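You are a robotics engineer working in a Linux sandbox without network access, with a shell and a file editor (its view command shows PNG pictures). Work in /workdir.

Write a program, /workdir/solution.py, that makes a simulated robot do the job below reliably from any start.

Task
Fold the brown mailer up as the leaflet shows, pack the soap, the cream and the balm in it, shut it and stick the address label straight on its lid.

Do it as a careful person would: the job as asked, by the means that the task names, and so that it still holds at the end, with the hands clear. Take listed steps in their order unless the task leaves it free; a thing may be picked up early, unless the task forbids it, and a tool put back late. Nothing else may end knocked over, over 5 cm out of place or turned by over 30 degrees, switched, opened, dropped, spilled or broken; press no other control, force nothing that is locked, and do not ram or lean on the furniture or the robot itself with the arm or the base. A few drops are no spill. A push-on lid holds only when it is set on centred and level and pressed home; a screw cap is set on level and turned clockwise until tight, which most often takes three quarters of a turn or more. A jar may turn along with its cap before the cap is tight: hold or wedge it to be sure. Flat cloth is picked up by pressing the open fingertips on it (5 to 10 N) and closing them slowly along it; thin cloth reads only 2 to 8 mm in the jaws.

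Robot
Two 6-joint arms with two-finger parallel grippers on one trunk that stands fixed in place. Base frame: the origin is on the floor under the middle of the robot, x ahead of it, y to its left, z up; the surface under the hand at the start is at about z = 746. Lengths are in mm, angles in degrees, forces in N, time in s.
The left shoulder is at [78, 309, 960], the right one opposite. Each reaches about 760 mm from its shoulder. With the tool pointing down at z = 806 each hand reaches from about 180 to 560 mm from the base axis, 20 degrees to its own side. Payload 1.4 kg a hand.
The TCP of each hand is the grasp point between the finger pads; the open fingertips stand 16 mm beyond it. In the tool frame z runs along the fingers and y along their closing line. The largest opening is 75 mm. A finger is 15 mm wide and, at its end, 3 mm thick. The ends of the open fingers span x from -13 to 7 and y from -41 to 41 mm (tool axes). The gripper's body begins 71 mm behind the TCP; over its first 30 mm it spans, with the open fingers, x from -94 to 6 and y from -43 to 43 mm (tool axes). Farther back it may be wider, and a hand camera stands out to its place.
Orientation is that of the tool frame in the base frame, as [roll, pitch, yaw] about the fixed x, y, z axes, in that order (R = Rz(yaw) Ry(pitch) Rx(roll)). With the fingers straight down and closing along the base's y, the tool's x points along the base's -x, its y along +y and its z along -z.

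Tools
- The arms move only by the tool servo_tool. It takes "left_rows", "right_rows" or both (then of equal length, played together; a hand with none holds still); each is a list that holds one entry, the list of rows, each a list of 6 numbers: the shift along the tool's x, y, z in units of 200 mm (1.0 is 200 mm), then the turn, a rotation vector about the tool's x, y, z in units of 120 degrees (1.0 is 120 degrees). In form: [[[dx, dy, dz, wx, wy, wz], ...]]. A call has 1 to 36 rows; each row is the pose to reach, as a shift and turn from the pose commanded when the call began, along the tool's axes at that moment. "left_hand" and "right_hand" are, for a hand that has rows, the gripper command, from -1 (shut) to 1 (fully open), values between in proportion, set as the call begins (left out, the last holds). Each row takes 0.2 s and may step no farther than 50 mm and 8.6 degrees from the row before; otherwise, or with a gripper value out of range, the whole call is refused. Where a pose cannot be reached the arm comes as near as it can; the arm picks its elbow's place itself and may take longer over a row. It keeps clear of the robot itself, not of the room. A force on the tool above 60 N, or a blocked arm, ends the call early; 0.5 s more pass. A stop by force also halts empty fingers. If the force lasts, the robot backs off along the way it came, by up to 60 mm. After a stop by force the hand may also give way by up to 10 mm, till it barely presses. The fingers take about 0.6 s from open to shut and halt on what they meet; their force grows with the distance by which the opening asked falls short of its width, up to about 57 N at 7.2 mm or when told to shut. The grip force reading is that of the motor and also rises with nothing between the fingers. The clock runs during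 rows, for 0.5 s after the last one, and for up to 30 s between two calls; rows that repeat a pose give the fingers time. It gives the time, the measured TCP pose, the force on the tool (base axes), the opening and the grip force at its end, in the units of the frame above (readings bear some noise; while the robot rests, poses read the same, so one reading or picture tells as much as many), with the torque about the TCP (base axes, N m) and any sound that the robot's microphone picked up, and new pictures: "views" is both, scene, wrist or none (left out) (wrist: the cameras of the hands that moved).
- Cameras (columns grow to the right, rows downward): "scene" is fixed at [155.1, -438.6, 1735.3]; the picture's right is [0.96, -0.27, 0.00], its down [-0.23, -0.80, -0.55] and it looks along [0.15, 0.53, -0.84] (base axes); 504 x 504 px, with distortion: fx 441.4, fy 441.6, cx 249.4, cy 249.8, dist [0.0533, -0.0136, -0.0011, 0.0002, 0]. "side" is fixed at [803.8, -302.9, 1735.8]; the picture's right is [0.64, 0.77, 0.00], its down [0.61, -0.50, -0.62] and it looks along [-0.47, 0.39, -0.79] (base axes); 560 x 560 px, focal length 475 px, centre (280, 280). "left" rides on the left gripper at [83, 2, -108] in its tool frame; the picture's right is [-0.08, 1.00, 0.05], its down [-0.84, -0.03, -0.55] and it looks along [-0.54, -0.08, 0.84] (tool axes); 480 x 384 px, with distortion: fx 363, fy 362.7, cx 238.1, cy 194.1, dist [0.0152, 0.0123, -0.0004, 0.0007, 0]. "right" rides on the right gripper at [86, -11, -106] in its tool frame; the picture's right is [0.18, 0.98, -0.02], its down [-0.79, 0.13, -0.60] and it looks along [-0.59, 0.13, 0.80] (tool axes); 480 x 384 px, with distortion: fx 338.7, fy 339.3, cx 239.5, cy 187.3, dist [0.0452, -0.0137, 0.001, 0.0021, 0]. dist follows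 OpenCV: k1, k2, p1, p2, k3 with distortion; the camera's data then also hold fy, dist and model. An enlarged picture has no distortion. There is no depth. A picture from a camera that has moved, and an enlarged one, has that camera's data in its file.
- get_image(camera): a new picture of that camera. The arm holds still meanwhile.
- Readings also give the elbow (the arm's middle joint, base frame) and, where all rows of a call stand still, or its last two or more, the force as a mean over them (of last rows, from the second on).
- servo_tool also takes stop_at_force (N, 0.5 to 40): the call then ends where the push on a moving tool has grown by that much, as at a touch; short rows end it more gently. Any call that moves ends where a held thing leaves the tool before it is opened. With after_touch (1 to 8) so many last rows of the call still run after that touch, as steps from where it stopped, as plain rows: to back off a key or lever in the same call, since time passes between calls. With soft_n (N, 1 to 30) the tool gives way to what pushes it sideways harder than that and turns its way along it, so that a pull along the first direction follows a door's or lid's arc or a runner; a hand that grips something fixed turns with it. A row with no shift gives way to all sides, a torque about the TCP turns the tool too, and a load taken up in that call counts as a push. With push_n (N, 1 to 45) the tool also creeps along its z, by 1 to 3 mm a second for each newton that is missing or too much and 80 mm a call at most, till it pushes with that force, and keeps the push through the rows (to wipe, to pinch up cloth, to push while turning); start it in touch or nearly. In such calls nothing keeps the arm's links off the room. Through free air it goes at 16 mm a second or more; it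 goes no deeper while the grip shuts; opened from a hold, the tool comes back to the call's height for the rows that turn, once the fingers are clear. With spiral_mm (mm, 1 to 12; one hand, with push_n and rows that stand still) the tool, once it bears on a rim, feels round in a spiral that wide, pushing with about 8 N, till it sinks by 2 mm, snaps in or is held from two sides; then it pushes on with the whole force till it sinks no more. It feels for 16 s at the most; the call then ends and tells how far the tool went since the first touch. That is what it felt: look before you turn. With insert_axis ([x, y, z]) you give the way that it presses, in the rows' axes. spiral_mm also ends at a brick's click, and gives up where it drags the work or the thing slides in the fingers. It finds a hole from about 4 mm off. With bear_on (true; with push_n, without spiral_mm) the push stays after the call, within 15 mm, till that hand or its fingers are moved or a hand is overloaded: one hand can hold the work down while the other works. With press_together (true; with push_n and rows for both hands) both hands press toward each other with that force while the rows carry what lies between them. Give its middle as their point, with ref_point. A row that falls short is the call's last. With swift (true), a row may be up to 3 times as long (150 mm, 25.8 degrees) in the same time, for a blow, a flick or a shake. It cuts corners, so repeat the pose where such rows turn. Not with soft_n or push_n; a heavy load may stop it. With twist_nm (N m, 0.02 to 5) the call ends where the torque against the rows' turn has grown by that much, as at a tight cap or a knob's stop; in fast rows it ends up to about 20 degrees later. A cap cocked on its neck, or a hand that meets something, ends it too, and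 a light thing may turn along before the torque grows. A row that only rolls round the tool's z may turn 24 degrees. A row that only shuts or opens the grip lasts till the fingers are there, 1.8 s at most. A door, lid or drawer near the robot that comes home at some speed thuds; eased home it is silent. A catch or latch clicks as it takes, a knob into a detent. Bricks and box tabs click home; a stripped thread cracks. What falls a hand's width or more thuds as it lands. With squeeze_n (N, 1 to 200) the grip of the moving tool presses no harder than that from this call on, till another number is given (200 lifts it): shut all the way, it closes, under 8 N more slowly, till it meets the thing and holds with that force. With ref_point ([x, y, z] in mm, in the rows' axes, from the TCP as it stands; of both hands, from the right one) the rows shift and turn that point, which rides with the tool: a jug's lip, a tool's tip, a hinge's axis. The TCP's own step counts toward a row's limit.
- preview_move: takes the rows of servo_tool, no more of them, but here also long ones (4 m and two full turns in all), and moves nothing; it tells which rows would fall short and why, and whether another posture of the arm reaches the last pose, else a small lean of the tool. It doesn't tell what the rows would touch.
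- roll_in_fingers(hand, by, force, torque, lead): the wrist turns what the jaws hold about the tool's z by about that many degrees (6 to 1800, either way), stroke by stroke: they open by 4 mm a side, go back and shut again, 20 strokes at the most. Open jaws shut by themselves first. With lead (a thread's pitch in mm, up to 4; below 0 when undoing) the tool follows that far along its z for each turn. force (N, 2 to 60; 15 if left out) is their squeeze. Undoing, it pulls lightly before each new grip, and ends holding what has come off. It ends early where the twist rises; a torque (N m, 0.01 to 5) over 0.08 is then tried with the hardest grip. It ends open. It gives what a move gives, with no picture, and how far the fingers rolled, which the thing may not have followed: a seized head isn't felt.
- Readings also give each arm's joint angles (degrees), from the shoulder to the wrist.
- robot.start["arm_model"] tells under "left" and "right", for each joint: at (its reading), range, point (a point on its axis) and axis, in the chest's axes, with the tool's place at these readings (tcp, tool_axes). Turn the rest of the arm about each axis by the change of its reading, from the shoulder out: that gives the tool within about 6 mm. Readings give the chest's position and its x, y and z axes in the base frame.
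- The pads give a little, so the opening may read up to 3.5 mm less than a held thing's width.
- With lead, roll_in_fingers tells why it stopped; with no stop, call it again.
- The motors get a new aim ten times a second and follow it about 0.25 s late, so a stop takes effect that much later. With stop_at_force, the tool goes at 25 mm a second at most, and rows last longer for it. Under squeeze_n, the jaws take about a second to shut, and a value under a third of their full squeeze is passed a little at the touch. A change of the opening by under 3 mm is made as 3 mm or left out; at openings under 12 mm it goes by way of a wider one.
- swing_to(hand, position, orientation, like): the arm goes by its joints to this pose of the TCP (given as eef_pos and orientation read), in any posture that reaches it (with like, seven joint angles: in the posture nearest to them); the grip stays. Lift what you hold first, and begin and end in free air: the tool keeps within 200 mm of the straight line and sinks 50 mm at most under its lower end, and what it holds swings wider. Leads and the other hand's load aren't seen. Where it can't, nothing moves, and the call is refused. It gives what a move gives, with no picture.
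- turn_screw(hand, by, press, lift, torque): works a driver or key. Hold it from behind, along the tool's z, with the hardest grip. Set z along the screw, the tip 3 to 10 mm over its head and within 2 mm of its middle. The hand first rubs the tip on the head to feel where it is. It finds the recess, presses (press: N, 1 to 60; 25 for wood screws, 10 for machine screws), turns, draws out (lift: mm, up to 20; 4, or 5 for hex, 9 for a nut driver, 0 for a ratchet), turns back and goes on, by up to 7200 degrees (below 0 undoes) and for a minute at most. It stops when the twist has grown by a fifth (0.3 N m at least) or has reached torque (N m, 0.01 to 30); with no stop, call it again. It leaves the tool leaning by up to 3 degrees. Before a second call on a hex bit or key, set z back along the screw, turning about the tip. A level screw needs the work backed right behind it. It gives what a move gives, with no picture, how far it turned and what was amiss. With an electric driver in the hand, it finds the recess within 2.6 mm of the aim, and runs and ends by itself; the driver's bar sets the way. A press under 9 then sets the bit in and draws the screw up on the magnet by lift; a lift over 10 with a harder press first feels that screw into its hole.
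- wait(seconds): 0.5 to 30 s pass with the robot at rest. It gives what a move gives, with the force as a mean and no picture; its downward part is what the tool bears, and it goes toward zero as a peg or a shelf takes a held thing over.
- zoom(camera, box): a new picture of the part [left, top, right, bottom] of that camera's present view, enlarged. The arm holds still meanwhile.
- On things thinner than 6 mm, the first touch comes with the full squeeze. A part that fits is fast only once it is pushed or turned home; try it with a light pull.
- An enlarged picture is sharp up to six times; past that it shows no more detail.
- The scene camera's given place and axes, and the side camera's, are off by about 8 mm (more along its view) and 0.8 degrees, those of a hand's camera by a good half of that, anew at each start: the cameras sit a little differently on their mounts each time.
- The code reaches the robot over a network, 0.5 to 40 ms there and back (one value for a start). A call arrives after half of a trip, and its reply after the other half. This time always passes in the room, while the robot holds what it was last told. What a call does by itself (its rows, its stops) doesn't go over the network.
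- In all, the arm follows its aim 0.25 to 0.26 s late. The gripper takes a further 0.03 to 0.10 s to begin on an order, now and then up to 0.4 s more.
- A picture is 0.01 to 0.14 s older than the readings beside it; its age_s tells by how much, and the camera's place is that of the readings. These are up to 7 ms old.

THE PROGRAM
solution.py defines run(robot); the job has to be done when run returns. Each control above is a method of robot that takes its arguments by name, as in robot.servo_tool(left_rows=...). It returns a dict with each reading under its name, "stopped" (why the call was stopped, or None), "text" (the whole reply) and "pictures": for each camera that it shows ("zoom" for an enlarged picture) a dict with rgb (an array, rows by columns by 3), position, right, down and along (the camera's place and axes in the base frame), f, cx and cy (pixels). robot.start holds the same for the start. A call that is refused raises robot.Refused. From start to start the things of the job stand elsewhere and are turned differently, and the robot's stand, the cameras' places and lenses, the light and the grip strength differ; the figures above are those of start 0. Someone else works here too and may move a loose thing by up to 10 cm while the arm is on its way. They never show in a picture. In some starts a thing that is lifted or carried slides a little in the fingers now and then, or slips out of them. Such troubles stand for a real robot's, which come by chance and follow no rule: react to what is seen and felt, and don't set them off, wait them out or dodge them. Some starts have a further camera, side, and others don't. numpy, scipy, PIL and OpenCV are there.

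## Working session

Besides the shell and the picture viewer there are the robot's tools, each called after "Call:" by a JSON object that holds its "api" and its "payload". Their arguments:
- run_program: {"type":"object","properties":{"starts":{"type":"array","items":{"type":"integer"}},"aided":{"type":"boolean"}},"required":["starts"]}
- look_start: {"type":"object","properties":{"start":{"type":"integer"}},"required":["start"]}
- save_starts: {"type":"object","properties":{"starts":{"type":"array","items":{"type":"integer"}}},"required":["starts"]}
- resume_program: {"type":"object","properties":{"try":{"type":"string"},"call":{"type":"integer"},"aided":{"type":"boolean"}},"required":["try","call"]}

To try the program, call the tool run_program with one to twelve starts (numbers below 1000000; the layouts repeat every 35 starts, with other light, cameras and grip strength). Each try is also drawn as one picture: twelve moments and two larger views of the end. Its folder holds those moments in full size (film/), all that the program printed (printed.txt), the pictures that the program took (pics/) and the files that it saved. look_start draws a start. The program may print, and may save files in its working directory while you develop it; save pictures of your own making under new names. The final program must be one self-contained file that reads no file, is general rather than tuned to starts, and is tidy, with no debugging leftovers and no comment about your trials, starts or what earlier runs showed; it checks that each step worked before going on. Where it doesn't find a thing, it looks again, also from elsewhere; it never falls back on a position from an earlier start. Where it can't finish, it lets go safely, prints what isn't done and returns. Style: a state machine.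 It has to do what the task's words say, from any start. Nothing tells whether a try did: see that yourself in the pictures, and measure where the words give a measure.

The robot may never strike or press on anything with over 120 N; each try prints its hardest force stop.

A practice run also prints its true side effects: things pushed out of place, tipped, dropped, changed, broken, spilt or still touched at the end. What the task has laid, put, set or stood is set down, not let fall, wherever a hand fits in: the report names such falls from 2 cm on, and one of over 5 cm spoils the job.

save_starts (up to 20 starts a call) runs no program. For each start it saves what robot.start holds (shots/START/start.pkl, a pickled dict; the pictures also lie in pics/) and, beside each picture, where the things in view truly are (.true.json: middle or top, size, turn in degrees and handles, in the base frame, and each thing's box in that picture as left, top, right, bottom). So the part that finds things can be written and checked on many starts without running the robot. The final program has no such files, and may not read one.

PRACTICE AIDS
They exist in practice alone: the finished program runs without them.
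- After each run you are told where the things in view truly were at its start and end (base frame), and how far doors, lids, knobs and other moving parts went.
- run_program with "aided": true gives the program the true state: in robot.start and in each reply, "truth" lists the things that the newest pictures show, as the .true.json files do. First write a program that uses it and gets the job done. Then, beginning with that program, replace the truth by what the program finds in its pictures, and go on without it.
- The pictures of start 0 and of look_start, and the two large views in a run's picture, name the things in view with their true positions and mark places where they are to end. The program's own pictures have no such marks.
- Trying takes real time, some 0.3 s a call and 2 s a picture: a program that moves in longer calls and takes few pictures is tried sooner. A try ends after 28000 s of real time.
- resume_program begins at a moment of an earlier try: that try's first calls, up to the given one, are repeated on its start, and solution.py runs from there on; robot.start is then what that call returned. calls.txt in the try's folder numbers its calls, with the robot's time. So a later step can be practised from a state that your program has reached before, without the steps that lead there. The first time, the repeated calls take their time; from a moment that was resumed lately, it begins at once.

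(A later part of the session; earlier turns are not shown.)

```bash
cd /workdir && cat src/j_pack.py src/k_lid.py src/m_label.py; cat tools/ed.py; for n in 106 108 115; do tools/nr 066 $n "CHECKPOINT tip" "CHECKPOINT prop" 150 | grep -E "rubbed|wedged|under|gripped"; done
```

```text
from i_sides import *  # DEV


# ---------------------------------------------------------------- the goods

GENTLE = 10
# Each lies across the box: how far back, and how the hand is rolled to clear the walls and the lid.
BERTHS = {"cream": (14, -8), "balm": (-18, -1), "soap": (-4, -6)}


class Packer(SideFolder):

    def pick(self, name):
        """Take a carton across its width. Returns the hand's lean and the fingertips' height above its foot."""
        hand, arm = "left", self.arms["left"]
        carton = self.obstacles.pop(name)
        width, height = 2 * carton.half[1], 6
        opening = min(width + 18, 75)

        def at(flip, lean, roll):
            axes = rot(EX, roll) @ rot(EY, lean) @ leaning(0, 0, 0)
            return carton.place @ placed(0, 0, flip) @ tip_pose((0, 0, height - carton.half[2]), axes)

        options = [(abs(b - 20) / 60 + abs(r) / 15, (f, b, r))
                   for f in (0, 180) for b in range(5, 51, 5) for r in range(-24, 25, 6)]
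        pick = self.choose(hand, options, [(at, self.angles, opening)])
        pose = at(*pick)
        above = self.within_reach(hand, shifted(backed(pose, 25), 15 * EZ))
        self.obstacles[name] = carton
        self.go(hand, above, opening, [pose], 40)
        self.rig.grip(hand, 0, 7, squeeze_n=GENTLE)
        st(self, "gripped " + name, hand); note(lab(name))  # TRACE
        if abs(arm.opening - width) > 8:
            raise Failure(f"the {name} is not in the fingers")
        del self.obstacles[name]
        reach = carton.half[0] - carton.half[1]
        arm.load = [(*p, np.hypot(*carton.half[1:]) + 3)
                    for p in apply(inv(pose) @ carton.place, np.linspace(-reach * EX, reach * EX, 4))]
        self.rig.line(hand, [above], 60)
        return pick[1], height

    def pack(self, name, floor):
        hand, arm = "left", self.arms["left"]
        lean, height = self.pick(name)
        u, roll = BERTHS[name]
        pose = self.place @ placed(u, 0, 90) @ tip_pose((0, 0, floor + height), rot(EX, roll) @ rot(EY, lean) @ leaning(0, 0, 0))
        above = shifted(pose, (HEIGHT + 30 - floor) * (EZ + math.tan(math.radians(roll)) * self.place[:3, 0]))
        self.go(hand, above)
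        st(self, "above", hand); note(lab(name))  # TRACE
        self.shove(hand, [shifted(pose, 10 * EZ), pose, pose, pose], [-k * EZ for k in (0, 0, 2, 2)], 50)
        st(self, "down", hand); note(lab(name))  # TRACE
        arm.load = []
        self.packed.append(name)
        self.rig.grip(hand, arm.opening + 7, 3, squeeze_n=200)
        self.rig.line(hand, [above], 80)
        st(self, "out", hand); note(lab(name))  # TRACE
from j_pack import *  # DEV


# ---------------------------------------------------------------- the lid

SPRING = 0.64


class Closer(Packer):

    def on_wing(self, hand, lean, angle):
        s = SIGN[hand]
        rim = self.rim(hand + " wing", (LID_AT + 66, s * (WING_AT + 26)), 0, self.shape({hand + " wing": angle}))
        return fork(rim, s, THICK, 90, -s * lean)

    def take_wing(self, hand, lean, angle):
        pose = self.on_wing(hand, lean, angle)
        self.go(hand, backed(pose, 50), 32, [pose])
        self.rig.grip(hand, 0)
        st(self, "wing gripped", hand)  # TRACE
        if not 1 < self.arms[hand].opening < 5:
            raise Failure("the wing is not in the fingers")

    def turn_wing(self, hand):
        """Grip the wing and turn it, so that its crease gives and the lid's does not."""
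        wing = hand + " wing"
        now = self.angles.get(wing, 0.0)
        lean, end = self.choose(
            hand, [(abs(b - 45) / 100 + (150 - e) / 50, (b, e)) for b in range(35, 61, 5) for e in range(90, 151, 5)],
            [(lambda b, e, k=k: self.on_wing(hand, b, now + k * (e - now)), self.angles, 30 if k < 1 else THICK)
             for k in (0, 0.6, 1)], skip=[wing])
        rest = SPRING * (end - 11)
        self.take_wing(hand, lean, now)
        self.rig.line(hand, [self.on_wing(hand, lean, a) for a in np.linspace(now, end, 22)])
        st(self, "wing turned", hand)  # TRACE
        self.rig.call("wait", seconds=3)
        self.rig.line(hand, [self.on_wing(hand, lean, a) for a in np.linspace(end, rest, 10)])
        self.rig.grip(hand, 26, 2)
        self.rig.line(hand, [backed(self.arms[hand].goal, 50)])
        st(self, "wing free", hand)  # TRACE
        self.angles[wing] = rest - 6

    def pinch_wing(self, hand, end=155):
        """One finger pushes the wing on round and pinches it toward the other, which backs the lid."""
        s, opening, inward = SIGN[hand], 38, 30
        crease = self.rim("lid", (LID_AT + 58, s * WING_AT), s * 90)

        def at(lean, out, opening=opening):
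            return fork(crease, s, opening, 90, s * lean, out, -2 * (opening > 30))

        lean, = self.choose(hand, [(abs(b - 28) / 60, (b,)) for b in range(12, 37, 4)],
                            [(lambda b, k=k: at(b, k), self.angles, opening) for k in (45, -inward)], skip=[hand + " wing"])
        self.go(hand, at(lean, 50), opening, [at(lean, 18)])
        steps = (0, -15, -inward)
        self.guide(hand, [at(lean, k) for k in steps], [2.2 * crease[:3, :3] @ unit(vec(0, -opening, k)) for k in steps])
        narrow = inward * math.tan(math.radians(180 - end)) + THICK
        self.shove(hand, [at(lean, -inward, narrow)] * 3, [-3 * crease[:3, 1]] * 3, 40, narrow)
        st(self, "wing pinched", hand)  # TRACE
        self.rig.call("wait", seconds=4)
        self.shove(hand, [at(lean, -inward), at(lean, 30)], [np.zeros(3)] * 2, 70, opening)
        st(self, "wing free", hand)  # TRACE
        self.angles[hand + " wing"] = 88

    def break_tuck(self, hand):
        """Grip the tuck and turn it square, so that its crease gives and the lid's does not."""
        s = SIGN[hand]

        def at(lean, v, angle):
            rim = self.rim("tuck", (TUCK_AT + 30, s * v), 0, self.shape({"tuck": angle, "lid": min(0, 22 - 0.4 * angle)}))
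            return fork(rim, s, THICK, 90, -s * lean)

        now = self.angles.get("tuck", 0.0)
        *pick, end = self.choose(
            hand, [(abs(b - 50) / 200 + (100 - e) / 40, (b, v, e))
                   for b in range(20, 76, 5) for v in (15, 35, 55) for e in range(70, 101, 5)],
            [(lambda b, v, e, k=k: at(b, v, now + k * (e - now)), self.angles, 26 if k < 1 else THICK) for k in (0, 0.6, 1)],
            skip=["tuck"])
        rest = SPRING * (end - 11)
        self.go(hand, backed(at(*pick, now), 60), 30, [at(*pick, now)])
        self.rig.grip(hand, 0)
        st(self, "tuck gripped", hand)  # TRACE
        self.rig.line(hand, [at(*pick, a) for a in np.linspace(now, end, 14)], 50)
        st(self, "tuck turned", hand)  # TRACE
        self.rig.call("wait", seconds=3)
        self.rig.line(hand, [at(*pick, a) for a in np.linspace(end, rest, 7)], 50)
        self.rig.grip(hand, 26, 2)
        self.rig.line(hand, [backed(at(*pick, rest), 60)])
        st(self, "tuck free", hand)  # TRACE
        self.angles["tuck"] = rest

    def shut_lid(self, hand):
        """Two fingertips take the corner between lid and tuck, which curls the tuck in, and swing it into the box.

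        The tuck is bent no more than it must be: its spring against the front wall keeps the lid down.
        """
        s, mate, arm, opening = SIGN[hand], other(hand), self.arms[hand], 47
        ahead = self.place[:3, 0]

        def corner(lid):
            return self.rim("lid", (TUCK_AT, 0), 0, self.shape({"lid": lid}))

        def at(lean, tuck, lid, off=0.0):
            tilt = min(92 + lid, 112)
            along = min(47, (opening * math.sin(math.radians(tilt)) - 2) / math.sin(math.radians(tuck)))
            tip = polar(along, tuck) + polar(MID + off, tuck - 90) + (0, MID) + polar(opening, -tilt)
            tip += polar(6.2 * math.sin(math.radians(lean)), 90 - tilt)
            return fork(corner(lid), s, opening, tilt, -s * lean, *tip)

        start = (self.angles["tuck"], self.angles.get("lid", 0.0), 14)
        lean, = self.choose(hand, [(b / 150, (b,)) for b in range(0, 51, 5)],
                            [(lambda b, k=k: at(b, *k), self.shape({"tuck": k[0], "lid": k[1]}), opening)
                             for k in (start, (110, 66))], False, ["tuck", "lid", "front"])
        self.go(hand, at(lean, *start), opening)
        self.guide(hand, [at(lean, a, 5) for a in (55, 66, 76)], [-0.4 * ahead - 1.8 * EZ, -2.2 * EZ, -2.6 * EZ])
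        del self.holds[mate]
        self.rig.grip(mate, 20, 2)
        out = shifted(self.arms[mate].goal, 32 * EZ - 10 * ahead)
        self.rig.line(mate, [out, shifted(out, 10 * EZ - 60 * s * self.place[:3, 1])])
        self.angles.update(tuck=76, lid=5)
        clear, backstop = self.plan(mate, [self.behind("back", (106, -s * v), {}, off) for v, off in ((30, 12), (0, 0))])
        self.go(mate, clear, 0, [backstop], 40)
        origin, extra = self.place, np.zeros(3)

        def on_lid(lid, tilt):
            inward = 32 + 6.2 * math.sin(math.radians(lean)) * -math.sin(math.radians(tilt))
            return fork(corner(lid), s, opening, tilt, -s * lean, -inward, 6.2 * math.sin(math.radians(lean)) * math.cos(math.radians(tilt)))

        def swing(pose, tuck, lid, on_tuck):
            shape = self.shape({"tuck": tuck, "lid": lid})
            on_face = (220 - on_tuck * (47 + 108 * math.cos(math.radians(tuck)))) / 80
            push = on_tuck * self.panel("tuck", shape)[:3, 2] + on_face * self.panel("lid", shape)[:3, 2] + extra
            path = through(arm.goal, [pose()], 40)
            pushes = np.linspace(arm.push, push, len(path) + 1)[1:]
            self.rig.play({hand: path, mate: [backstop]}, None,
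                          {hand: pushes, mate: [-0.7 * max(p @ ahead, 0) * ahead for p in pushes]})
            self.place = shifted(origin, ((self.arms[mate].tip - apply(backstop, TIP)) @ ahead) * ahead)
            st(self, f"swing {tuck} {lid} {extra} {gap(origin, self.place)[0]:.1f}", hand)  # TRACE
            return np.clip(extra + 0.6 * arm.lag(pose()), -3.5, 3.5)

        for tuck, lid in ((88, 7), (97, 10), (100, 16), (100, 24), (101, 32), (105, 40), (110, 47), (113, 53), (113, 58), (113, 63)):
            extra = swing(lambda: at(lean, tuck, lid), tuck, lid, 4.2)
        for lid, tilt, on_tuck in ((67, 116, 3), (71, 126, 1), (76, 140, 0), (83, 158, 0)):
            extra = swing(lambda: on_lid(lid, tilt), 100, lid, on_tuck)
        for lid, tilt, force in ((91, 172, 6), (93, 172, 12)):
            self.shove(hand, [on_lid(lid, tilt)] * 2, [-force * EZ] * 2, 40)
            st(self, "pressed", hand); note(self.rig.heard, tr("lid", "tuck flap"))  # TRACE
        self.angles.update({"lid": 90, "tuck": 90, "left wing": 90, "right wing": 90})
        self.rig.line(mate, [clear])
        self.rig.call("wait", seconds=15)
        self.lift_off(hand, 70)
        st(self, "off", hand); note(tr("lid", "tuck flap"))  # TRACE
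from k_lid import *  # DEV


# ---------------------------------------------------------------- the label

DROOP = 14.0


class Labeller(Closer):

    def at_feeder(self, way, lean, tilt, opening, out, up):
        """Tool pose with the lower fingertip so far beyond and above the label's free end."""
        return fork(self.label.place @ placed(-self.label.half[0], 0, 90), way, opening, tilt, lean, out, up)

    def at_lid(self, way, lean, tilt, out, up, opening=0.0, place=None):
        """Tool pose with the lower fingertip so far before and above the place of the label's far end."""
        place = self.place if place is None else place
        return fork(place @ placed(self.label.half[0], 0, 90, HEIGHT + 2), way, opening, tilt, lean, out, up)

    def plan_label(self):
        """A grip that is within reach at the feeder and over the lid, and the turn of the box that it takes."""
        grips = [(w, b) for w in (1, -1) for b in range(-50, 51, 10)]
        tilts, turns = np.arange(40, 71, 5), (0, 15, 30, 45)

        def best_tilt(*stages):
            strain = np.max([self.strain("right", [at(*g, t) for g in grips for t in tilts], self.angles, 28, PANELS, False)
                             for at in stages], 0).reshape(len(grips), -1)
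            cost = strain ** 2 + 5 * (strain > 0.9) + np.abs(tilts - 60) / 40
            return cost.min(1), tilts[cost.argmin(1)]

        take, take_tilts = best_tilt(*(lambda *g, k=k: self.at_feeder(*g, 28, *k) for k in ((10, -11), (-45, 90))))
        lays = [best_tilt(*(lambda *g, k=k: self.at_lid(*g, *k, 0, self.place @ placed(0, 0, turn))
                            for k in ((75, 90), (97, 18), (124, 20)))) for turn in turns]
        cost = np.array([take + lay + 0.8 * (turn > 0) + turn / 100 for (lay, _), turn in zip(lays, turns)])
        i, j = np.unravel_index(cost.argmin(), cost.shape)
        note("label plan", grips[j], take_tilts[j], lays[i][1][j], turns[i], cost.min())  # TRACE
        if cost.min() > 8:
            raise Failure("the label is out of the right hand's reach")
        return grips[j], take_tilts[j], lays[i][1][j], turns[i]

    def take_label(self, grip, tilt):
        """Lift the free end on the lower finger, pinch it and peel the label off. Returns its length beyond the fingers."""
        hand, opening = "right", 28
        self.go(hand, self.at_feeder(*grip, tilt, opening, 10, -11), opening,
                [self.at_feeder(*grip, tilt, opening, *k) for k in ((-8, -11), (-9, 3))], 40)
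        self.rig.grip(hand, 0, 4)
        st(self, "label pinched", hand)  # TRACE
        tip = vec(-9, 3) + polar(opening / 2, 180 - tilt)
        self.rig.line(hand, [self.at_feeder(*grip, tilt, 0, *(tip + k)) for k in ((-29, 71), (-35, 110))], 40)
        return 2 * self.label.half[0] + tip[0] + 0.2 * tip[1]

    def lay_label(self, grip, tilt, length):
        """Set the far end on the lid's back edge and lower the rest along the lid."""
        slope = 90 - tilt + DROOP * math.cos(math.radians(100 - tilt))
        touch = polar(length, slope) + (1, 0)
        above = self.at_lid(*grip, tilt, *(touch + (0, 40)))
        sheet = [(self.label.half[0] - k * touch[0], v, HEIGHT + 42 + k * touch[1]) for k in (0, 0.5, 1) for v in (-32, 0, 32)]
        self.arms["right"].load = [(*p, 14) for p in apply(inv(above) @ self.place, sheet)]
        self.go("right", above)
        self.arms["right"].load = []
        st(self, "over lid", "right"); note(lab())  # TRACE
        self.rig.line("right", [self.at_lid(*grip, tilt, *k) for k in (touch + (0, 8), touch - (0, 6))], 25)
        st(self, "touched", "right"); note(lab())  # TRACE
        self.rig.line("right", [self.at_lid(*grip, tilt, *k) for k in ((length - 9, 34), (length - 3, 18))], 30)
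        st(self, "laid", "right"); note(lab())  # TRACE

    def on_top(self, u, v):
        return self.behind("lid", (LID_AT + DEPTH - u, v), {})

    def dab(self, places):
        """Press the label on with both left fingertips, at each of these places along it."""
        opening = 46
        stops = [self.on_top(u, 0) for u in places]
        turns = np.array([leaning(h, t, s) for h in range(0, 181, 30) for t in range(0, 36, 7) for s in (0, 160, 180, 200)])
        poses = self.plan("left", stops, opening=opening, turns=turns)
        self.go("left", shifted(poses[0], 25 * EZ), opening)
        for pose in poses:
            self.shove("left", [shifted(self.arms["left"].goal, 5 * EZ), shifted(pose, 7 * EZ)] + [pose] * 3,
                       [-k * EZ for k in (0, 0, 0, 5, 9)], 50)

    def stick_label(self):
        grip, take_tilt, lay_tilt, turn = self.plan_label()
        if turn:
            self.slide({h: (0, 75 * s, HEIGHT) for h, s in SIGN.items()}, [self.place @ placed(0, 0, turn)])
            self.park("left")
            self.look("right", "lid")
        length = self.take_label(grip, take_tilt)
        self.lay_label(grip, lay_tilt, length)
        shots(self, apply(self.place, (0, 0, 60)))  # TRACE
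        pin, = self.plan("left", [self.on_top(44, 14)], lambda t: 2 * t[:, 2, 2] + t[:, 0, 0] / 2)
        self.go("left", shifted(pin, 20 * EZ), 0, [pin], 40)
        self.rig.press("left", -7 * EZ)
        self.rig.play({"right": [self.at_lid(*grip, lay_tilt, length - 3, 17, w) for w in (8, 20, 20)]}, {"right": 20})
        self.rig.line("right", [self.at_lid(*grip, lay_tilt, length + out, up, 20) for out, up in ((10, 14), (28, 14))], 25)
        st(self, "released", "right"); note(lab()); shots(self, apply(self.place, (0, 0, 60)))  # TRACE
        self.park("right")
        self.lift_off("left")
        self.dab(np.linspace(48, -48, 8))
        self.lift_off("left")
        self.park("left")
def sub(f,a,b,n=1):
    f=f if '/' in f else '/workdir/src/'+f+'.py'
    s=open(f).read(); assert a in s,(f,a); open(f,'w').write(s.replace(a,b) if n==0 else s.replace(a,b,n))
def between(f,a,b,new):
    f=f if '/' in f else '/workdir/src/'+f+'.py'
    s=open(f).read(); i=s.index(a); j=s.index(b,i) if b else len(s); open(f,'w').write(s[:i]+new+s[j:])
[113] rubbed l at [-1.8 229. 14.6] err [0.2 -0. 0.9] F [-1. 3.2 -1.6] w 49.90 Linner=2 Louter=4 Ltop=2 box[376, 68, 761] yaw19 tilt0
[108] rubbed l at [-1.1 226.5 13.3] err [0.9 -2.5 1.9] F [-1. 3.4 -0.5] w 50.70 Linner=2 Louter=4 Ltop=2 box[432, 75, 749] yaw25 tilt0
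[111] wedged l at [-4. 222.2 1.1] err [-2. -0.3 0.5] F [0.5 1.5 -1.6] w 50.30 
[112] under l at [12.3 187.9 36.4] err [-3.7 4.2 -2.5] F [-3.6 -0.7 0.2] w 50.30 Linner=5 Louter=10 Ltop=6 box[433, 74, 749] yaw24 tilt0
[113] gripped l at [15.1 190.6 29.6] err [-0.9 -8.3 -0.3] F [2.7 -2.9 -0.7] w 2.00 Linner=18 Louter=8 Ltop=13 box[433, 75, 749] yaw24 tilt0
[148] rubbed l at [-0.1 216.5 12.9] err [1.9 -12.5 1.8] F [0.1 1.9 -0.2] w 49.90 Louter=5 box[434, 71, 749] yaw19 tilt0
[151] wedged l at [-4.2 218.7 1.8] err [-2.2 -3.8 1.5] F [0.8 0.5 -0.8] w 49.90 
[152] under l at [16.8 184.5 37.1] err [-1. 1.5 -1.1] F [-4.8 -2.2 1.6] w 49.90 
[153] gripped l at [18.2 190.6 26.5] err [0.3 -7.4 -2.8] F [0.7 -2.2 -1.6] w 2.00 Linner=29 Ltop=4 box[434, 71, 749] yaw18 tilt0
[93] rubbed l at [-2.3 229.2 16.9] err [-0.3 0.2 0.8] F [-1.3 2.5 -0.9] w 50.30 Louter=3 Ltop=2 box[397, 4, 751] yaw16 tilt0
[96] wedged l at [-1.2 222.1 6.2] err [0.8 -0.4 1.2] F [-0.2 2.1 0.3] w 50.30 
[97] under l at [13.1 188.2 36.7] err [-1.1 3.7 -2.9] F [-5.2 0. 1.3] w 50.30 Linner=5 Louter=10 Ltop=6 box[399, 2, 751] yaw15 tilt0
[98] gripped l at [14.1 192.7 29.1] err [-0.1 -7. -1.5] F [1.5 -3.9 -1.4] w 2.20 Linner=18 Louter=8 Ltop=12 box[399, 4, 751] yaw15 tilt0
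```

```bash
cd /workdir && for n in 31 105 106 108 113 115 117 120 127 133; do echo -n "$n: "; grep -E "slide \[" runs/066_start$n/notes.txt | head -2 | sed -E 's/.* ([lr]) at .*err \[[^ ]* *[^ ]* +([^]]*)\] F.*/\1 \2/' | tr '\n' ' '; echo; done; grep -E "sight left|calibrated left" runs/066_start115/notes.txt | cut -c1-330 | tr -s ' '; tools/nr 066 115 "CHECKPOINT align" "CHECKPOINT tip" 150 | grep " l at"
```

```text
31: l -1.7 r -1.8 
105: l -1.1 r -1.8 
106: l 6.9 -0.3 r 0.2 
108: l -2.4 r -4.5 
113: l 0.4 r -1.3 
115: l 0.2 r -3.9 -1.8 
117: l 8.9 -1.1 r 2.6 -3.3 
120: l 22.2 -2.2 r -2.6 
127: l 0.8 r -1.9 
133: l -0.5 r -19.5  -3.  
[36 45s] sight left 144 0.91 [-9.9 35.8 10. 2. 4.8 -1.2]
[38 48s] sight left 237 0.93 [ 3.6 8.3 -4.1 -0.2 0.6 0.1]
[40 50s] sight left 177 0.97 [-1.3 -2.7 0.7 -0.4 -0.7 -0. ]
[42 54s] sight left 158 0.95 [-9.2 -2.2 -3.6 0.5 0.3 0.2]
[44 56s] sight left 207 0.94 [ 4.1 -0.7 -0.8 0.3 -0. -0. ]
[46 58s] sight left 100 0.93 [-1.2 -1.3 -0.6 0.1 0.5 -0.2]
[48 60s] sight left 156 0.96 [-0.1 -3.6 -3.9 1. -0.4 0.2]
[50 62s] sight left 137 0.88 [-9. -2.1 -2.2 0.9 0.6 0.5]
[52 64s] sight left 166 0.95 [-0.8 0.3 -0.2 0.4 -0.1 0. ]
[54 67s] sight left 184 0.98 [-0.7 1.6 -0.8 0.2 0.1 0.1]
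[56 69s] sight left 117 0.92 [ 1.4 -0.5 2.9 0.2 -0.2 -0. ]
[58 72s] sight left 155 0.99 [-1.4 -0.9 0.6 0.4 0.1 -0. ]
[60 74s] sight left 95 0.96 [ 4.5 -0.5 3.5 -0.2 1.1 -0.4]
[60 74s] calibrated left [ 0.3 5.5 0.7 10.4 0.5 0.2 1.9 134.8 0.4 1. 2.8 1.2 7.6] [ 0.4 1.7 -0.6 4.5 1.3 -0.9 -0.5 -0.6 -0.7 -0.3 -0.8 -0.1 0.6 0.3 0.4 0.1 23. 26.6 1.7 -0.1 -1.1 -0.3 3. 0.4 -8. 0.4 0.6 -0.1]
[76] slide [0.7 -0.3 0.] l at [-26.5 117.4 3.9] err [-6.6 -1.8 0.2] F [3.5 -0.2 8.3] w 0.00 box[410, -5, 751] yaw-13 tilt0
[77] slide [1. -0.6 0.] l at [-46.2 116.5 4.] err [-3.1 1. 0.4] F [2. -0.3 8.2] w 0.00 box[405, -2, 751] yaw-7 tilt0
[78] slide [1. -0.8 0.] l at [-66.2 119.5 4.1] err [-2.2 1.4 0.5] F [3.4 -1. 9.5] w 0.00 box[404, 7, 751] yaw0 tilt0
[79] slide [1.2 -0.8 0.] l at [-86.3 110.3 4.9] err [-2.7 -0.6 1.2] F [3. 0.7 7.8] w 0.00 box[401, 7, 751] yaw9 tilt0
[80] slide [1.5 -1.3 0.] l at [-102.6 97.8 4.8] err [-0.7 -0.1 1.2] F [4.1 1.3 11.8] w 0.00 box[397, 5, 751] yaw16 tilt0
[81] slide [1.7 -1.4 0.] l at [-103. 97.1 5.1] err [-1.1 -0.7 1.4] F [1.5 1.2 9.6] w 0.00 
```

```bash
cd /workdir && for n in 31 105 106 108 113 115 117 120 127 133; do grep -E "calibrated" runs/066_start$n/notes.txt | sed -E "s/.*calibrated (.)[a-z]* (\[[^]]*\]).*/$n \1 \2/" | tr -s ' '; done; python3 - <<'E'
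import pickle
for n in (31,105,106,108,113,115,117,120,127,133):
    L=pickle.load(open(f'/workdir/runs/066_start{n}/log.pkl','rb'))
    print(n,[ (c[0],p.get('age_s')) for e in L[:60] for c,p in e['reply'].get('pictures',{}).items()][4::7])
E
```

```text
31 r [1.7 0.5 1. 0.3 0.3 0.2 0.2 0.4 1.2 0.4 0.3 0.9 1.2]
31 l [0.5 0.5 1.3 0.4 0.8 0.4 0.3 4. 6.2 0.4 1.2 0.9 0.3]
105 r [0.5 3.8 1.2 1.4 0.5 0.4 0.4 0.3 5.5 0.5 0.4 2.8 0.6]
105 l [2.7 1.5 3.9 0.7 0.4 0.3 0.3 0.8 0.6 0.6 0.3 0.4 0.6]
106 r [1. 0.5 1. 1.3 0.3 0.4 0.6 0.7 1.2 0.6 1.2 0.4 2.2]
106 l [3. 0.6 0.4 1.1 0.9 1. 1.7 7.1 2.2 1.9 4.1 0.9 1.5]
108 r [ 0.9 0.3 5.3 1. 0.2 0.2 0.4 2.1 6. 0.5 13.6 0.3 1.7]
108 l [1.8 0.8 3.6 0.3 0.4 0.1 0.8 0.5 0.3 0.6 0.8]
113 r [1.3 1.7 1.3 1.9 0.6 0.1 1. 1.2 0.7 1.1 7.3 0.7]
113 l [0.2 0.5 1.8 0.6 0.3 0.6 0.4 0.7 2.3 0.5 1.6 4.2]
115 r [ 2.4 0.1 0.9 0.6 1.1 0.3 1.8 11.7 2.7 0.7 1.1 0.9 5.6]
115 l [ 0.3 5.5 0.7 10.4 0.5 0.2 1.9 134.8 0.4 1. 2.8 1.2 7.6]
117 r [0.1 0.6 0.6 4.6 0.3 0.3 0.6 0.5 3.4 0.2 1.5 0.5 1. ]
117 l [ 1. 0.4 1.5 2.3 0.2 1.2 0.2 1.3 0.3 6.2 307.5 1.1]
120 r [0.5 0.9 1. 0.6 0.4 0.7 0.5 0.9 0.6 1.9 2.2]
120 l [0.8 0.1 1.7 0.7 0.3 0.8 0.1 0.5 2. 0.7 0.6 1.8 1.4]
127 r [ 0.6 0.2 1.6 1. 0.3 0.6 0.3 2.3 11.2 0.6 2. 0.3]
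127 l [2. 2.1 0.7 0.4 0.4 3. 1.1 1.8 1.3 0.7 1. 0.2 1.3]
133 r [ 1.9 0.7 3.2 4.2 1.5 0.4 1.1 3. 0.7 18.1 1.3]
133 l [0.4 0.5 0.5 0.3 0.6 0.7 2.4 0.4 1.5 0.3 0.3 1.1 1.6]
31 [('r', 0.029), ('r', 0.028), ('l', 0.022), ('l', 0.043)]
105 [('r', 0.051), ('r', 0.039), ('r', 0.05), ('l', 0.048)]
106 [('r', 0.052), ('r', 0.047), ('l', 0.029), ('l', 0.034)]
108 [('r', 0.038), ('r', 0.044), ('r', 0.045), ('l', 0.023)]
113 [('r', 0.028), ('r', 0.046), ('l', 0.032), ('l', 0.027)]
115 [('r', 0.121), ('r', 0.132), ('l', 0.117), ('l', 0.122)]
117 [('r', 0.037), ('r', 0.025), ('l', 0.032), ('l', 0.03)]
120 [('r', 0.024), ('r', 0.054), ('l', 0.037), ('l', 0.047)]
127 [('r', 0.046), ('r', 0.022), ('l', 0.023), ('l', 0.034)]
133 [('r', 0.022), ('r', 0.03), ('l', 0.042), ('l', 0.025)]
```

```bash
cd /workdir && cat > /tmp/e.py <<'E'
import sys; sys.path.insert(0,'/workdir/tools')
from ed import *
between('e_survey','    def go(self','    def rest_pose','''    def go(self, hand, target, grip=None, then=(), speed=60):
        """Travel to the target, then on along straight lines through the poses in then."""
        arm = self.arms[hand]
        target = arm.relaxed(target, 2)
        path = self.route(hand, target, max(arm.opening, grip or 0))
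        if grip is not None and grip < arm.opening - 6 and self.room(hand, arm.goal, 0).min() < 12:
            # The fingers may still be astride something: they shut once they are away from it.
            self.rig.play({hand: path})
            path = [target] * 2
        if then:
            path += [target] + through(target, then, speed)
        self.rig.play({hand: path}, None if grip is None else {hand: grip})

    def peer(self, hand, pose):
        """The hand camera's picture from this pose, once the arm has come to rest."""
        self.go(hand, pose, 0, [pose])
        return self.rig.picture(hand)

''')
between('e_survey','    def park(self','    def find_blank','''    def park(self, hand):
        self.go(hand, self.rest_pose(hand), 0)

''')
sub('e_survey','''            self.go(hand, options[usable[0]])
            views.append(self.rig.picture(hand))
''','''            views.append(self.peer(hand, options[usable[0]]))
''')
sub('n_job','''        self.park(*HANDS)
''','''        for hand in HANDS:
            self.park(hand)
''')
sub('g_sight','''                self.go(hand, self.lookout(hand, points, vec(*way), distance), 0)
''','''                view = self.peer(hand, self.lookout(hand, points, vec(*way), distance))
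''')
sub('g_sight','''            yield self.rig.picture(hand)
''','''            yield view
''')
sub('g_sight','''def label_rim():''','''def fit_board(view, cartons):
    """The board under the cartons: the rectangle round them that stands out best from the table."""
    free = view.free.copy()
    for carton in cartons:
        cv2.fillConvexPoly(free, cv2.convexHull(view.project(corners(carton), view.pose).astype(np.int32)), 0)
    free, red = cv2.erode(free, np.ones((11, 11)), borderValue=0), cv2.GaussianBlur(view.layers[..., 1], (0, 0), 1.5)
    middle, steps = np.mean([c.place[:2, 3] for c in cartons], 0), np.arange(-200, 201, 2.0)

    def span(yaw, length, width):
        px = view.project(apply(placed(*middle, yaw), plan_grid((-200, -width / 3), (201, width / 3), 2, BOARD)), view.pose)
        rise = (np.clip(np.gradient(sample(red, px), axis=1), -0.02, 0.02) * (sample(free, px) > 0.99)).sum(0)
        size, centre = steps - steps[:, None], (steps + steps[:, None]) / 2
        score = rise[:, None] - rise - 0.1 * ((size / length - 1) / 0.09) ** 4 - 0.1 * (centre / 60) ** 2
        return score.max(), centre.flat[score.argmax()], size.flat[score.argmax()] / 2

    fits = {yaw: np.array([span(yaw, 272, 150), span(yaw + 90, 150, 272)]).T for yaw in range(0, 180, 2)}
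    yaw = max(fits, key=lambda k: fits[k][0].sum())
    return Block(placed(*middle, yaw) @ frame(p=(*fits[yaw][1], 0)), vec(*fits[yaw][2], BOARD - 4))


def label_rim():''')
sub('g_sight','''    def find_label(self''','''    def find_board(self):
        cartons = [self.obstacles[name] for name in CARTONS]
        whole = Block(frame(p=np.mean([c.place[:3, 3] for c in cartons], 0)), vec(120, 120, 0))
        view = next(self.views("left", self.around(whole, 440)), None) or self.rig.picture("left")
        self.obstacles["board"] = fit_board(view, cartons)
        check(self, "order board", self.obstacles["board"])  # TRACE

    def find_label(self''')
sub('g_sight','''                self.label = label
''','''                self.label = self.obstacles["label"] = label
''')
sub('m_label','''        grip, take_tilt, lay_tilt, turn = self.plan_label()
''','''        del self.obstacles["label"]
        grip, take_tilt, lay_tilt, turn = self.plan_label()
''')
sub('n_job','''        del self.obstacles["left"]
''','''        del self.obstacles["left"]
        self.find_board()
''')
between('f_moves','    def slide(self','    def lift_off','''    def slide(self, nook, outward, places):
        """Close two fingertips in on the mailer, at this point and its opposite, and slide it through these places."""
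        stages = [self.place] * 2
        for place in places:
            a, n = stages[-1], steps_between(stages[-1], place, 8, 2.5)
            stages += [blend(a, place, (i + 1) / n) for i in range(n)]
        stages += stages[-1:] * 2
        paths, pushes, clear = {}, {}, {}
        for hand, s in SIGN.items():
            turns = np.array([leaning(h, t, 180 - s * k) for t in (0, 8, 16, 24, 32)
                              for h in range(0, 360 if t else 1, 30) for k in (0, 20, 40)])
            stops = [Stop(apply(p, s * nook), EZ, self.angles) for p in stages]
            strain = np.max([self.strain(hand, stop.poses(turns), self.angles, 0, PANELS, False)
                             for stop in stops[::4] + stops[-1:]], 0)
            best = np.argmin(3 * strain ** 2 + 8 * turns[:, 2, 2] + turns[:, 0, 0] / 2)
            note("slide", hand, lean_of(turns[best]), strain[best])  # TRACE
            if strain[best] >= 1.3:
                raise Failure(f"the {hand} hand has no room to slide the mailer")
            path = paths[hand] = [stop.poses(turns[best:best + 1])[0] for stop in stops]
            pushes[hand] = np.array([1.5 * unit(b[:3, 3] - a[:3, 3] - 0.5 * EZ) - 2 * EZ - 2.5 * s * p[:3, :3] @ unit(nook)
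                                     for a, b, p in zip(path, path[1:], stages)])
            clear[hand] = [shifted(path[i], s * stages[i][:3, :3] @ outward) for i in (0, -1)]
            self.go(hand, shifted(clear[hand][0], 20 * EZ), 0, clear[hand][:1], 40)
        self.rig.play({h: clear[h][:1] + through(clear[h][0], paths[h][:1], 25) for h in HANDS}, None,
                      {h: [-2.5 * EZ, pushes[h][0] + EZ] for h in HANDS})
        count, extra = len(stages) - 1, {hand: np.zeros(3) for hand in HANDS}
        for rows in np.array_split(np.arange(count - 1), math.ceil(count / 4)) + [[count - 1]]:
            self.rig.play({h: [paths[h][i + 1] for i in rows] for h in HANDS}, None, {h: pushes[h][rows] + extra[h] for h in HANDS})
            extra = {h: np.clip(extra[h] + 0.5 * self.arms[h].lag() * vec(1, 1, 0), -3, 3) for h in HANDS}
            for h in paths: st(self, "slide %s" % extra[h], h)  # TRACE
        self.place = stages[-1]
        self.rig.play({h: [shifted(blend(paths[h][-1], clear[h][1], k), 30 * k * k * EZ) for k in (0, 0.3, 0.6, 1)] for h in HANDS})

''')
between('n_job','    def folding_place','    def way_to','''    def folding_place(self):
        """Where the blank has room, both lying straight and turned for folding."""
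        options = []
        for y in range(-150, 96, 5):
            spots = np.array([(x, y, 0) for x in range(370, 451, 5)])
            cost = (self.crowding(spots, 0) + self.crowding(spots, folding_turn(y))) / 2
            cost += ((spots[:, 0] - 400) / 25) ** 2 + ((y + 60) / 35) ** 2
            options.append((cost.min(), *spots[cost.argmin(), :2]))
        note("folding place", np.array(min(options)))  # TRACE
        return placed(*min(options)[1:], 0)

''')
between('n_job','ELBOW_ROOM =','\n\n\nclass','ELBOW_ROOM = [("feeder", 12, 1.0), ("feeder", 70, 0.008), ("board", 14, 1.0), ("board", 45, 0.01), ("leaflet", 8, 1.0)]')
sub('n_job','''            across = rot(EZ, -heading_of(blend(self.place, goal, 0.5)))[:, 1]
            self.slide({h: vec(10, 0, THICK) + 125 * s * across for h, s in SIGN.items()}, self.way_to(goal))
''','''            ahead = 1 if heading_of(self.place) > 0 else -1
            self.slide(vec(ahead * (DEPTH + 8), EAR_END + 3, 0), vec(ahead * 12, 12, 0), self.way_to(goal))
''')
sub('h_walls','''

class WallFolder''','''

def folding_turn(y):
    """The farther left the blank lies, the more it is turned for the left hand to get under its lid."""
    return np.clip(13 + 0.13 * y, 4, 24)


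class WallFolder''')
between('h_walls','    def tipping(self','    def behind','''    def tip_up(self):
        """Take the left flap and swing the blank up round its front crease, so that the lid leaves the table."""
        hand, roll = "left", 40
        turn = folding_turn(self.place[1, 3]) - heading_of(self.place)

        def grasp(lean, angle=0.0, yaw=0.0, opening=THICK):
            tipping = self.place @ placed(0, 0, yaw) @ folded({"bottom": angle})["bottom"] @ inv(self.place)
            return tipping @ fork(self.flap_rim(hand, 28, 0, roll), 1, opening, 90, lean, depth=24)

        lean, swing = self.choose(
            hand, [(abs(b - 20) / 100 - a / 15, (b, a)) for b in range(0, 46, 5) for a in (55, 60, 65)],
            [(lambda b, a, k=k: grasp(b, k * a), {}, THICK) for k in (0, 0.5, 1)]
            + [(lambda b, a: grasp(b, 22, turn), {}, THICK)], False, ["left inner"])
        self.hold("right", -2, [-45], 24)
        self.pry(hand)
        self.rig.line(hand, [fork(self.flap_rim(hand, -2), 1, 50, 48, 0, -18, 9),
                             shifted(grasp(lean, opening=50), -9 * EZ)], 40)
        st(self, "under", hand)  # TRACE
        self.rig.play({hand: [shifted(grasp(lean, opening=w), -k * EZ)
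                              for w, k in ((34, 9), (18, 9), (3, 8), (3, 4), (3, 0))]}, {hand: 0})
        st(self, "gripped", hand)  # TRACE
        if self.arms[hand].opening < 1:
            raise Failure("the side flap did not come off the table")
        self.hold("right", -88, [-45], 18, [{}, {"bottom": swing}])
        self.rig.line(hand, [grasp(lean, a) for a in np.arange(5, swing + 1, 5)], 60)
        st(self, "swung", hand)  # TRACE
        self.rig.call("wait", seconds=6)
        self.rig.line(hand, [grasp(lean, a) for a in np.arange(swing - 5, 24, -5)], 60)
        self.angles["bottom"] = 22
        self.release("right")
        self.rig.line(hand, [grasp(lean, 22, k * turn) for k in (0, 0.33, 0.67, 1)], 50)
        self.place = self.place @ placed(0, 0, turn)
        self.rig.grip(hand, 30)
        self.rig.line(hand, [backed(self.arms[hand].goal, 50)])
        st(self, "released", hand)  # TRACE

''')
sub('h_walls','''        self.go("left", outside, 0, [under''','''        self.hold("right", -88, [-45], 12)
        self.go("left", outside, 0, [under''')
sub('m_label','''            self.slide({h: (0, 75 * s, HEIGHT) for h, s in SIGN.items()}, [self.place @ placed(0, 0, turn)])
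''','''            self.slide(vec(DEPTH + 9, 70, 0), 14 * EX, [self.place @ placed(0, 0, turn)])
''')
E
python3 /tmp/e.py; cat tools/mm; cat tools/mock.py | head -70
```

```text
#!/bin/sh
# mock several starts, show only trouble
cd /workdir; python3 tools/build.py exp/job.py
echo "$@" | tr ' ' '\n' | OMP_NUM_THREADS=1 xargs -P2 -I{} sh -c 'timeout 250 python3 tools/mock.py {} > /tmp/mm_{}.txt 2>&1'
for n in "$@"; do awk -v n=$n '/CHECKPOINT/{s=$5" "$6" "$7} /folding place/{fp=$0; sub(/.*place/,"",fp)} /FAILURE|Error|no view| q\[/{l=$0; sub(/^[^\]]*\] /,"",l); print "   ",s,":",l} END{print n,fp,"->",s}' /tmp/mm_$n.txt | sed 's/TRUE//; s/  */ /g' | cut -c1-190; done
"""dry run of solution.py with an ideal fake robot (no physics); pictures are those of the start"""
import sys,pickle,os,numpy as np
from scipy.spatial.transform import Rotation
g={'__name__':'sol'}; exec(compile(open('/workdir/solution.py').read(),'solution.py','exec'),g)
def width():
    f=sys._getframe()
    while f:
        n=f.f_code.co_name
        if n in('take_side','roll_flap'): return 8.6
        if n=='pick': return f.f_locals.get('width',30)
        f=f.f_back
    return 2
class R:
    Refused=RuntimeError
    def __init__(s,n):
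        s.start=pickle.load(open(f'/workdir/shots/{n}/start.pkl','rb')); s.r={k:v for k,v in s.start.items() if k not in('pictures','arm_model')}; s.r['pictures']={}; s.first=True
    def servo_tool(s,**k):
        job=g['DEV']['job']; n=0
        for h,a in job.arms.items():
            if s.first: s.r[h+'_grip_width']=a.opening
            if h+'_rows' in k:
                rows=np.array(k[h+'_rows'][0]); n=len(rows); assert n<=36
                rows=np.r_[np.zeros((1,6)),rows]; m=3 if k.get('swift') else 1
                assert np.linalg.norm(np.diff(rows[:,:3],axis=0),axis=1).max()*200<=50*m,'step'
                Q=Rotation.from_rotvec(rows[:,3:]*120,degrees=True); assert np.degrees((Q[:-1].inv()*Q[1:]).magnitude().max())<=8.6*m,'turn'
            T=a.chain.links(a.wanted)[0]; s.r[h+'_eef_pos']=list(T[:3,3]); s.r[h+'_orientation']=list(Rotation.from_matrix(T[:3,:3]).as_euler('xyz',degrees=True))
            s.r[h+'_joint angles']=list(np.insert(a.wanted,2,0))
            if h+'_hand' in k: s.r[h+'_grip_width']=max(width(),37.5*(k[h+'_hand']+1))
        s.first=False; s.r['clock']+=.2*n+.55
        return dict(s.r,**({'sound':'click, click'} if k.get('squeeze_n')==200 else {}))
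    def preview_move(s,**k): print('p',end='',flush=True); return dict(text='')
    def wait(s,seconds): return dict(s.r)
    def get_image(s,camera): return dict(stopped=None,pictures={camera:s.start['pictures'][camera]})
    def zoom(s,camera,box): return dict(stopped=None,pictures={'zoom':s.start['pictures'][camera]})
os.makedirs(D:='/tmp/mock/'+(sys.argv+['0'])[1],exist_ok=True); os.chdir(D)
g['MOCK']=True; g['Bench'].calibrate=lambda s,h:None
N=int(sys.argv[1]) if len(sys.argv)>1 else 0
import glob,json
T={t['name']:t for f in glob.glob(f'/workdir/shots/{N}/pics/*.true.json') for t in json.load(open(f))['things']}
P=lambda n,z,turn=0:g['placed'](*T[n]['centre'][:2],g['wrap'](T[n]['yaw']+turn),z)
def fb(s): s.place=P('brown mailer',0,90); return True
g['Bench'].find_blank=fb
g['fit_carton']=lambda v,t,n,*a:g['Block'](P(n,15),np.array(T[n]['size'])/2)
g['fit_label']=lambda v,t,z:g['Block'](P('address label',75,90) if z>70 else g['shifted'](g['DEV']['job'].place,(0,0,z)),g['LABEL'])
g['fit_leaflet']=lambda v,t,b:g['Block'](g['placed'](max(b+110,T['brown mailer']['centre'][0]+275,680)+100,0,0),np.array([100,300,220]))
g['run'](R(N)); print(open('notes.txt').read())
```

```bash
cd /workdir && cat > /tmp/e.py <<'E'
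import sys; sys.path.insert(0,'/workdir/tools')
from ed import *
sub('f_moves','for k in (0, 20, 40)])\n            stops = [Stop(apply(p, s * nook)','for k in (0, 30, 60, 90)])\n            stops = [Stop(apply(p, s * nook)')
sub('f_moves','self.angles, 0, PANELS, False)\n','self.angles, mate=False)\n')
sub('f_moves','''            pushes[hand] = np.array([1.5 * unit(b[:3, 3] - a[:3, 3] - 0.5 * EZ) - 2 * EZ - 2.5 * s * p[:3, :3] @ unit(nook)
                                     for a, b, p in zip(path, path[1:], stages)])''','''            pushes[hand] = np.array([down * (0.75 * unit(b[:3, 3] - a[:3, 3] - 0.5 * EZ) - EZ) - 2.5 * s * p[:3, :3] @ unit(outward)
                                     for a, b, p in zip(path, path[1:], stages)])''')
sub('f_moves','paths, pushes, clear = {}, {}, {}','paths, pushes, clear, down = {}, {}, {}, 2.0 * (nook[2] == 0)')
sub('f_moves','{h: [-2.5 * EZ, pushes[h][0] + EZ] for h in HANDS}','{h: [-down * EZ, pushes[h][0] + down / 2 * EZ] for h in HANDS}')
sub('n_job','vec(ahead * 12, 12, 0)','vec(ahead * 9, 16, 0)')
sub('m_label','vec(DEPTH + 9, 70, 0)','vec(DEPTH + 9, 70, 46)')
sub('/workdir/tools/mock.py',"g['fit_label']=","""def fbd(v,cs):
    if 'order board' in T: return g['Block'](P('order board',0),np.r_[np.array(T['order board']['size'][:2])/2,2])
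    a,b=(np.array(T[n]['centre'][:2]) for n in('soap','balm')); return g['Block'](g['placed'](*(a+b)/2,np.degrees(np.arctan2(*(a-b)[::-1]))),np.array([136,75,2.]))
g['fit_board']=fbd
g['fit_label']=""")
sub('z_dev',"(2 * block.half - t['size'])[:2] * ('label' not in name))","(np.sort(2 * block.half[:2]) - np.sort(t['size'][:2])) * ('label' not in name))")
sub('z_dev',"t['yaw'] + 90 * ('label' in name)","t['yaw'] + 90 * ('label' in name or 'board' in name)")
E
python3 /tmp/e.py
cat > tools/t14.py <<'E'
from data import *
for run in sorted(glob.glob('/workdir/runs/066_start*')):
    r=os.path.basename(run); L=load(r); 
    fs=sorted(glob.glob(run+'/ck_*.pkl'),key=lambda f:int(f.split('_')[-1][:-4]))
    job=job_of(r,1); n=int(fs[1].split('_')[-1][:-4])
    e=[e for e in pics(L) if e['n']<=n][-1]
    c,v=view_of(job,e); t0=time.time(); b=fit_board(v,[job.obstacles[k] for k in CARTONS]); T=all_truth(L[:n]); t=T['order board']
    P=job.W@placed(*t['centre'][:2],t['yaw']+90,t['centre'][2]); print(r,(b.place-P)[:2,3],round(wrap(heading_of(b.place)-heading_of(P),180)),2*b.half[:2]-t['size'][1::-1],round(time.time()-t0,1))
E
cd tools && python3 t14.py; cd ..; cat > exp/a.py <<'E'
def main(robot):
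    DEV['until']=('front',); job=revive(Job,robot); job.run()
E
sed -i 's#build.py exp/job.py#build.py exp/${X:-job}.py#' tools/mm; X=a tools/mm $(seq 0 34)
```

```text
066_start105 [ 1.3 -6.9] -1 [ 1. -9.] 0.8
066_start106 [0.5 1. ] -1 [1. 1.] 0.8
066_start108 [-14.2  -0.4] -1 [-21.   0.] 0.8
066_start113 [ 2.8 -9.7] 1 [-18.   5.] 0.8
066_start115 [ 6.1 -4.8] 0 [ 1. -2.] 0.8
066_start117 [-4.4 -1.6] 1 [ 2. -1.] 0.8
066_start120 [-1.6  1.3] 0 [-2.  0.] 0.8
066_start127 [-3.2 -0.3] 1 [-1.  1.] 0.8
066_start133 [-12.3 -11.6] 1 [-30.   0.] 0.8
066_start31 [-0.7 -0.5] 1 [0. 0.] 0.8
 tip : q[-19 18 139 13 42 -8] margin 36 plate 2 table 64 mate 522 bottom 38 boxes [13, 657, 299, 490, 467, 159, 137, 157, 143]
 tip : FAILURE the left hand has no room for its move ['state_tip', 'tip_up', 'choose']
0 [ 15.2 400. 70. ] -> tip 
1 [ 2.3 395. -10. ] -> front 
2 [ 0.2 390. -60. ] -> front 
 tip : q[-24 23 131 33 44 -22] margin 42 plate -7 table 64 mate 524 bottom 38 boxes [2, 628, 296, 447, 448, 200, 125, 147, 135]
 tip : FAILURE the left hand has no room for its move ['state_tip', 'tip_up', 'choose']
3 [ 30.5 380. 95. ] -> tip 
4 [ 4.2 425. 0. ] -> front 
5 [ 3. 425. -15.] -> front 
6 [ 2.4 420. -15. ] -> front 
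7 [ 2.5 380. -15. ] -> front 
8 [ 0.8 385. -80. ] -> front 
9 [ 1.9 370. -65. ] -> front 
10 [ 9.1 395. 15. ] -> front 
11 [ 6.9 400. 25. ] -> front 
12 [ 1.7 430. -75. ] -> front 
13 [ 2.2 435. -45. ] -> front 
14 [ 0.3 400. -75. ] -> front 
15 [ 4. 450. -60.] -> front 
16 [ 6.2 380. 20. ] -> front 
17 [ 2.6 440. -65. ] -> front 
18 [ 3.3 430. -20. ] -> front 
19 [ 2.9 380. -70. ] -> front 
 tip : q[-10 71 59 87 50 -33] margin 1 plate 162 table 29 mate 519 bottom 38 boxes [37, 656, 105, 498, 474, 88, 130, 53, 38]
 tip : FAILURE the left hand has no room for its move ['state_tip', 'tip_up', 'choose']
20 [ 13.8 380. 60. ] -> tip 
21 [ 1. 380. -50.] -> front 
 tip : q[-12 74 52 92 51 -36] margin -4 plate 167 table 29 mate 520 bottom 38 boxes [37, 660, 116, 496, 471, 92, 134, 143, 69]
 tip : FAILURE the left hand has no room for its move ['state_tip', 'tip_up', 'choose']
22 [ 18.2 385. 80. ] -> tip 
23 [ 11.2 445. 35. ] -> front 
24 [ 0.6 385. -70. ] -> front 
 tip : q[-20 22 132 30 44 -18] margin 42 plate -3 table 64 mate 522 bottom 38 boxes [7, 666, 278, 502, 479, 94, 138, 182, 92]
 tip : FAILURE the left hand has no room for its move ['state_tip', 'tip_up', 'choose']
25 [ 17. 380. 75.] -> tip 
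26 [ 10.9 395. 50. ] -> front 
27 [ 0.4 400. -40. ] -> front 
28 [ 29.8 435. 95. ] -> front 
29 [ 0. 400. -60.] -> front 
30 [ 6.4 400. 25. ] -> front 
31 [ 1.2 380. -35. ] -> front 
 align : FAILURE the left hand cannot reach its next pose ['state_align', 'slide', 'go', 'play', 'rows']
32 [ 3.5 445. -60. ] -> align 
33 [ 6.8 430. 15. ] -> front 
 tip : q[-22 21 134 31 44 -20] margin 41 plate -10 table 64 mate 523 bottom 38 boxes [-1, 668, 318, 500, 475, 131, 185, 93, 99]
 tip : FAILURE the left hand has no room for its move ['state_tip', 'tip_up', 'choose']
34 [ 20.1 375. 85. ] -> tip 
```

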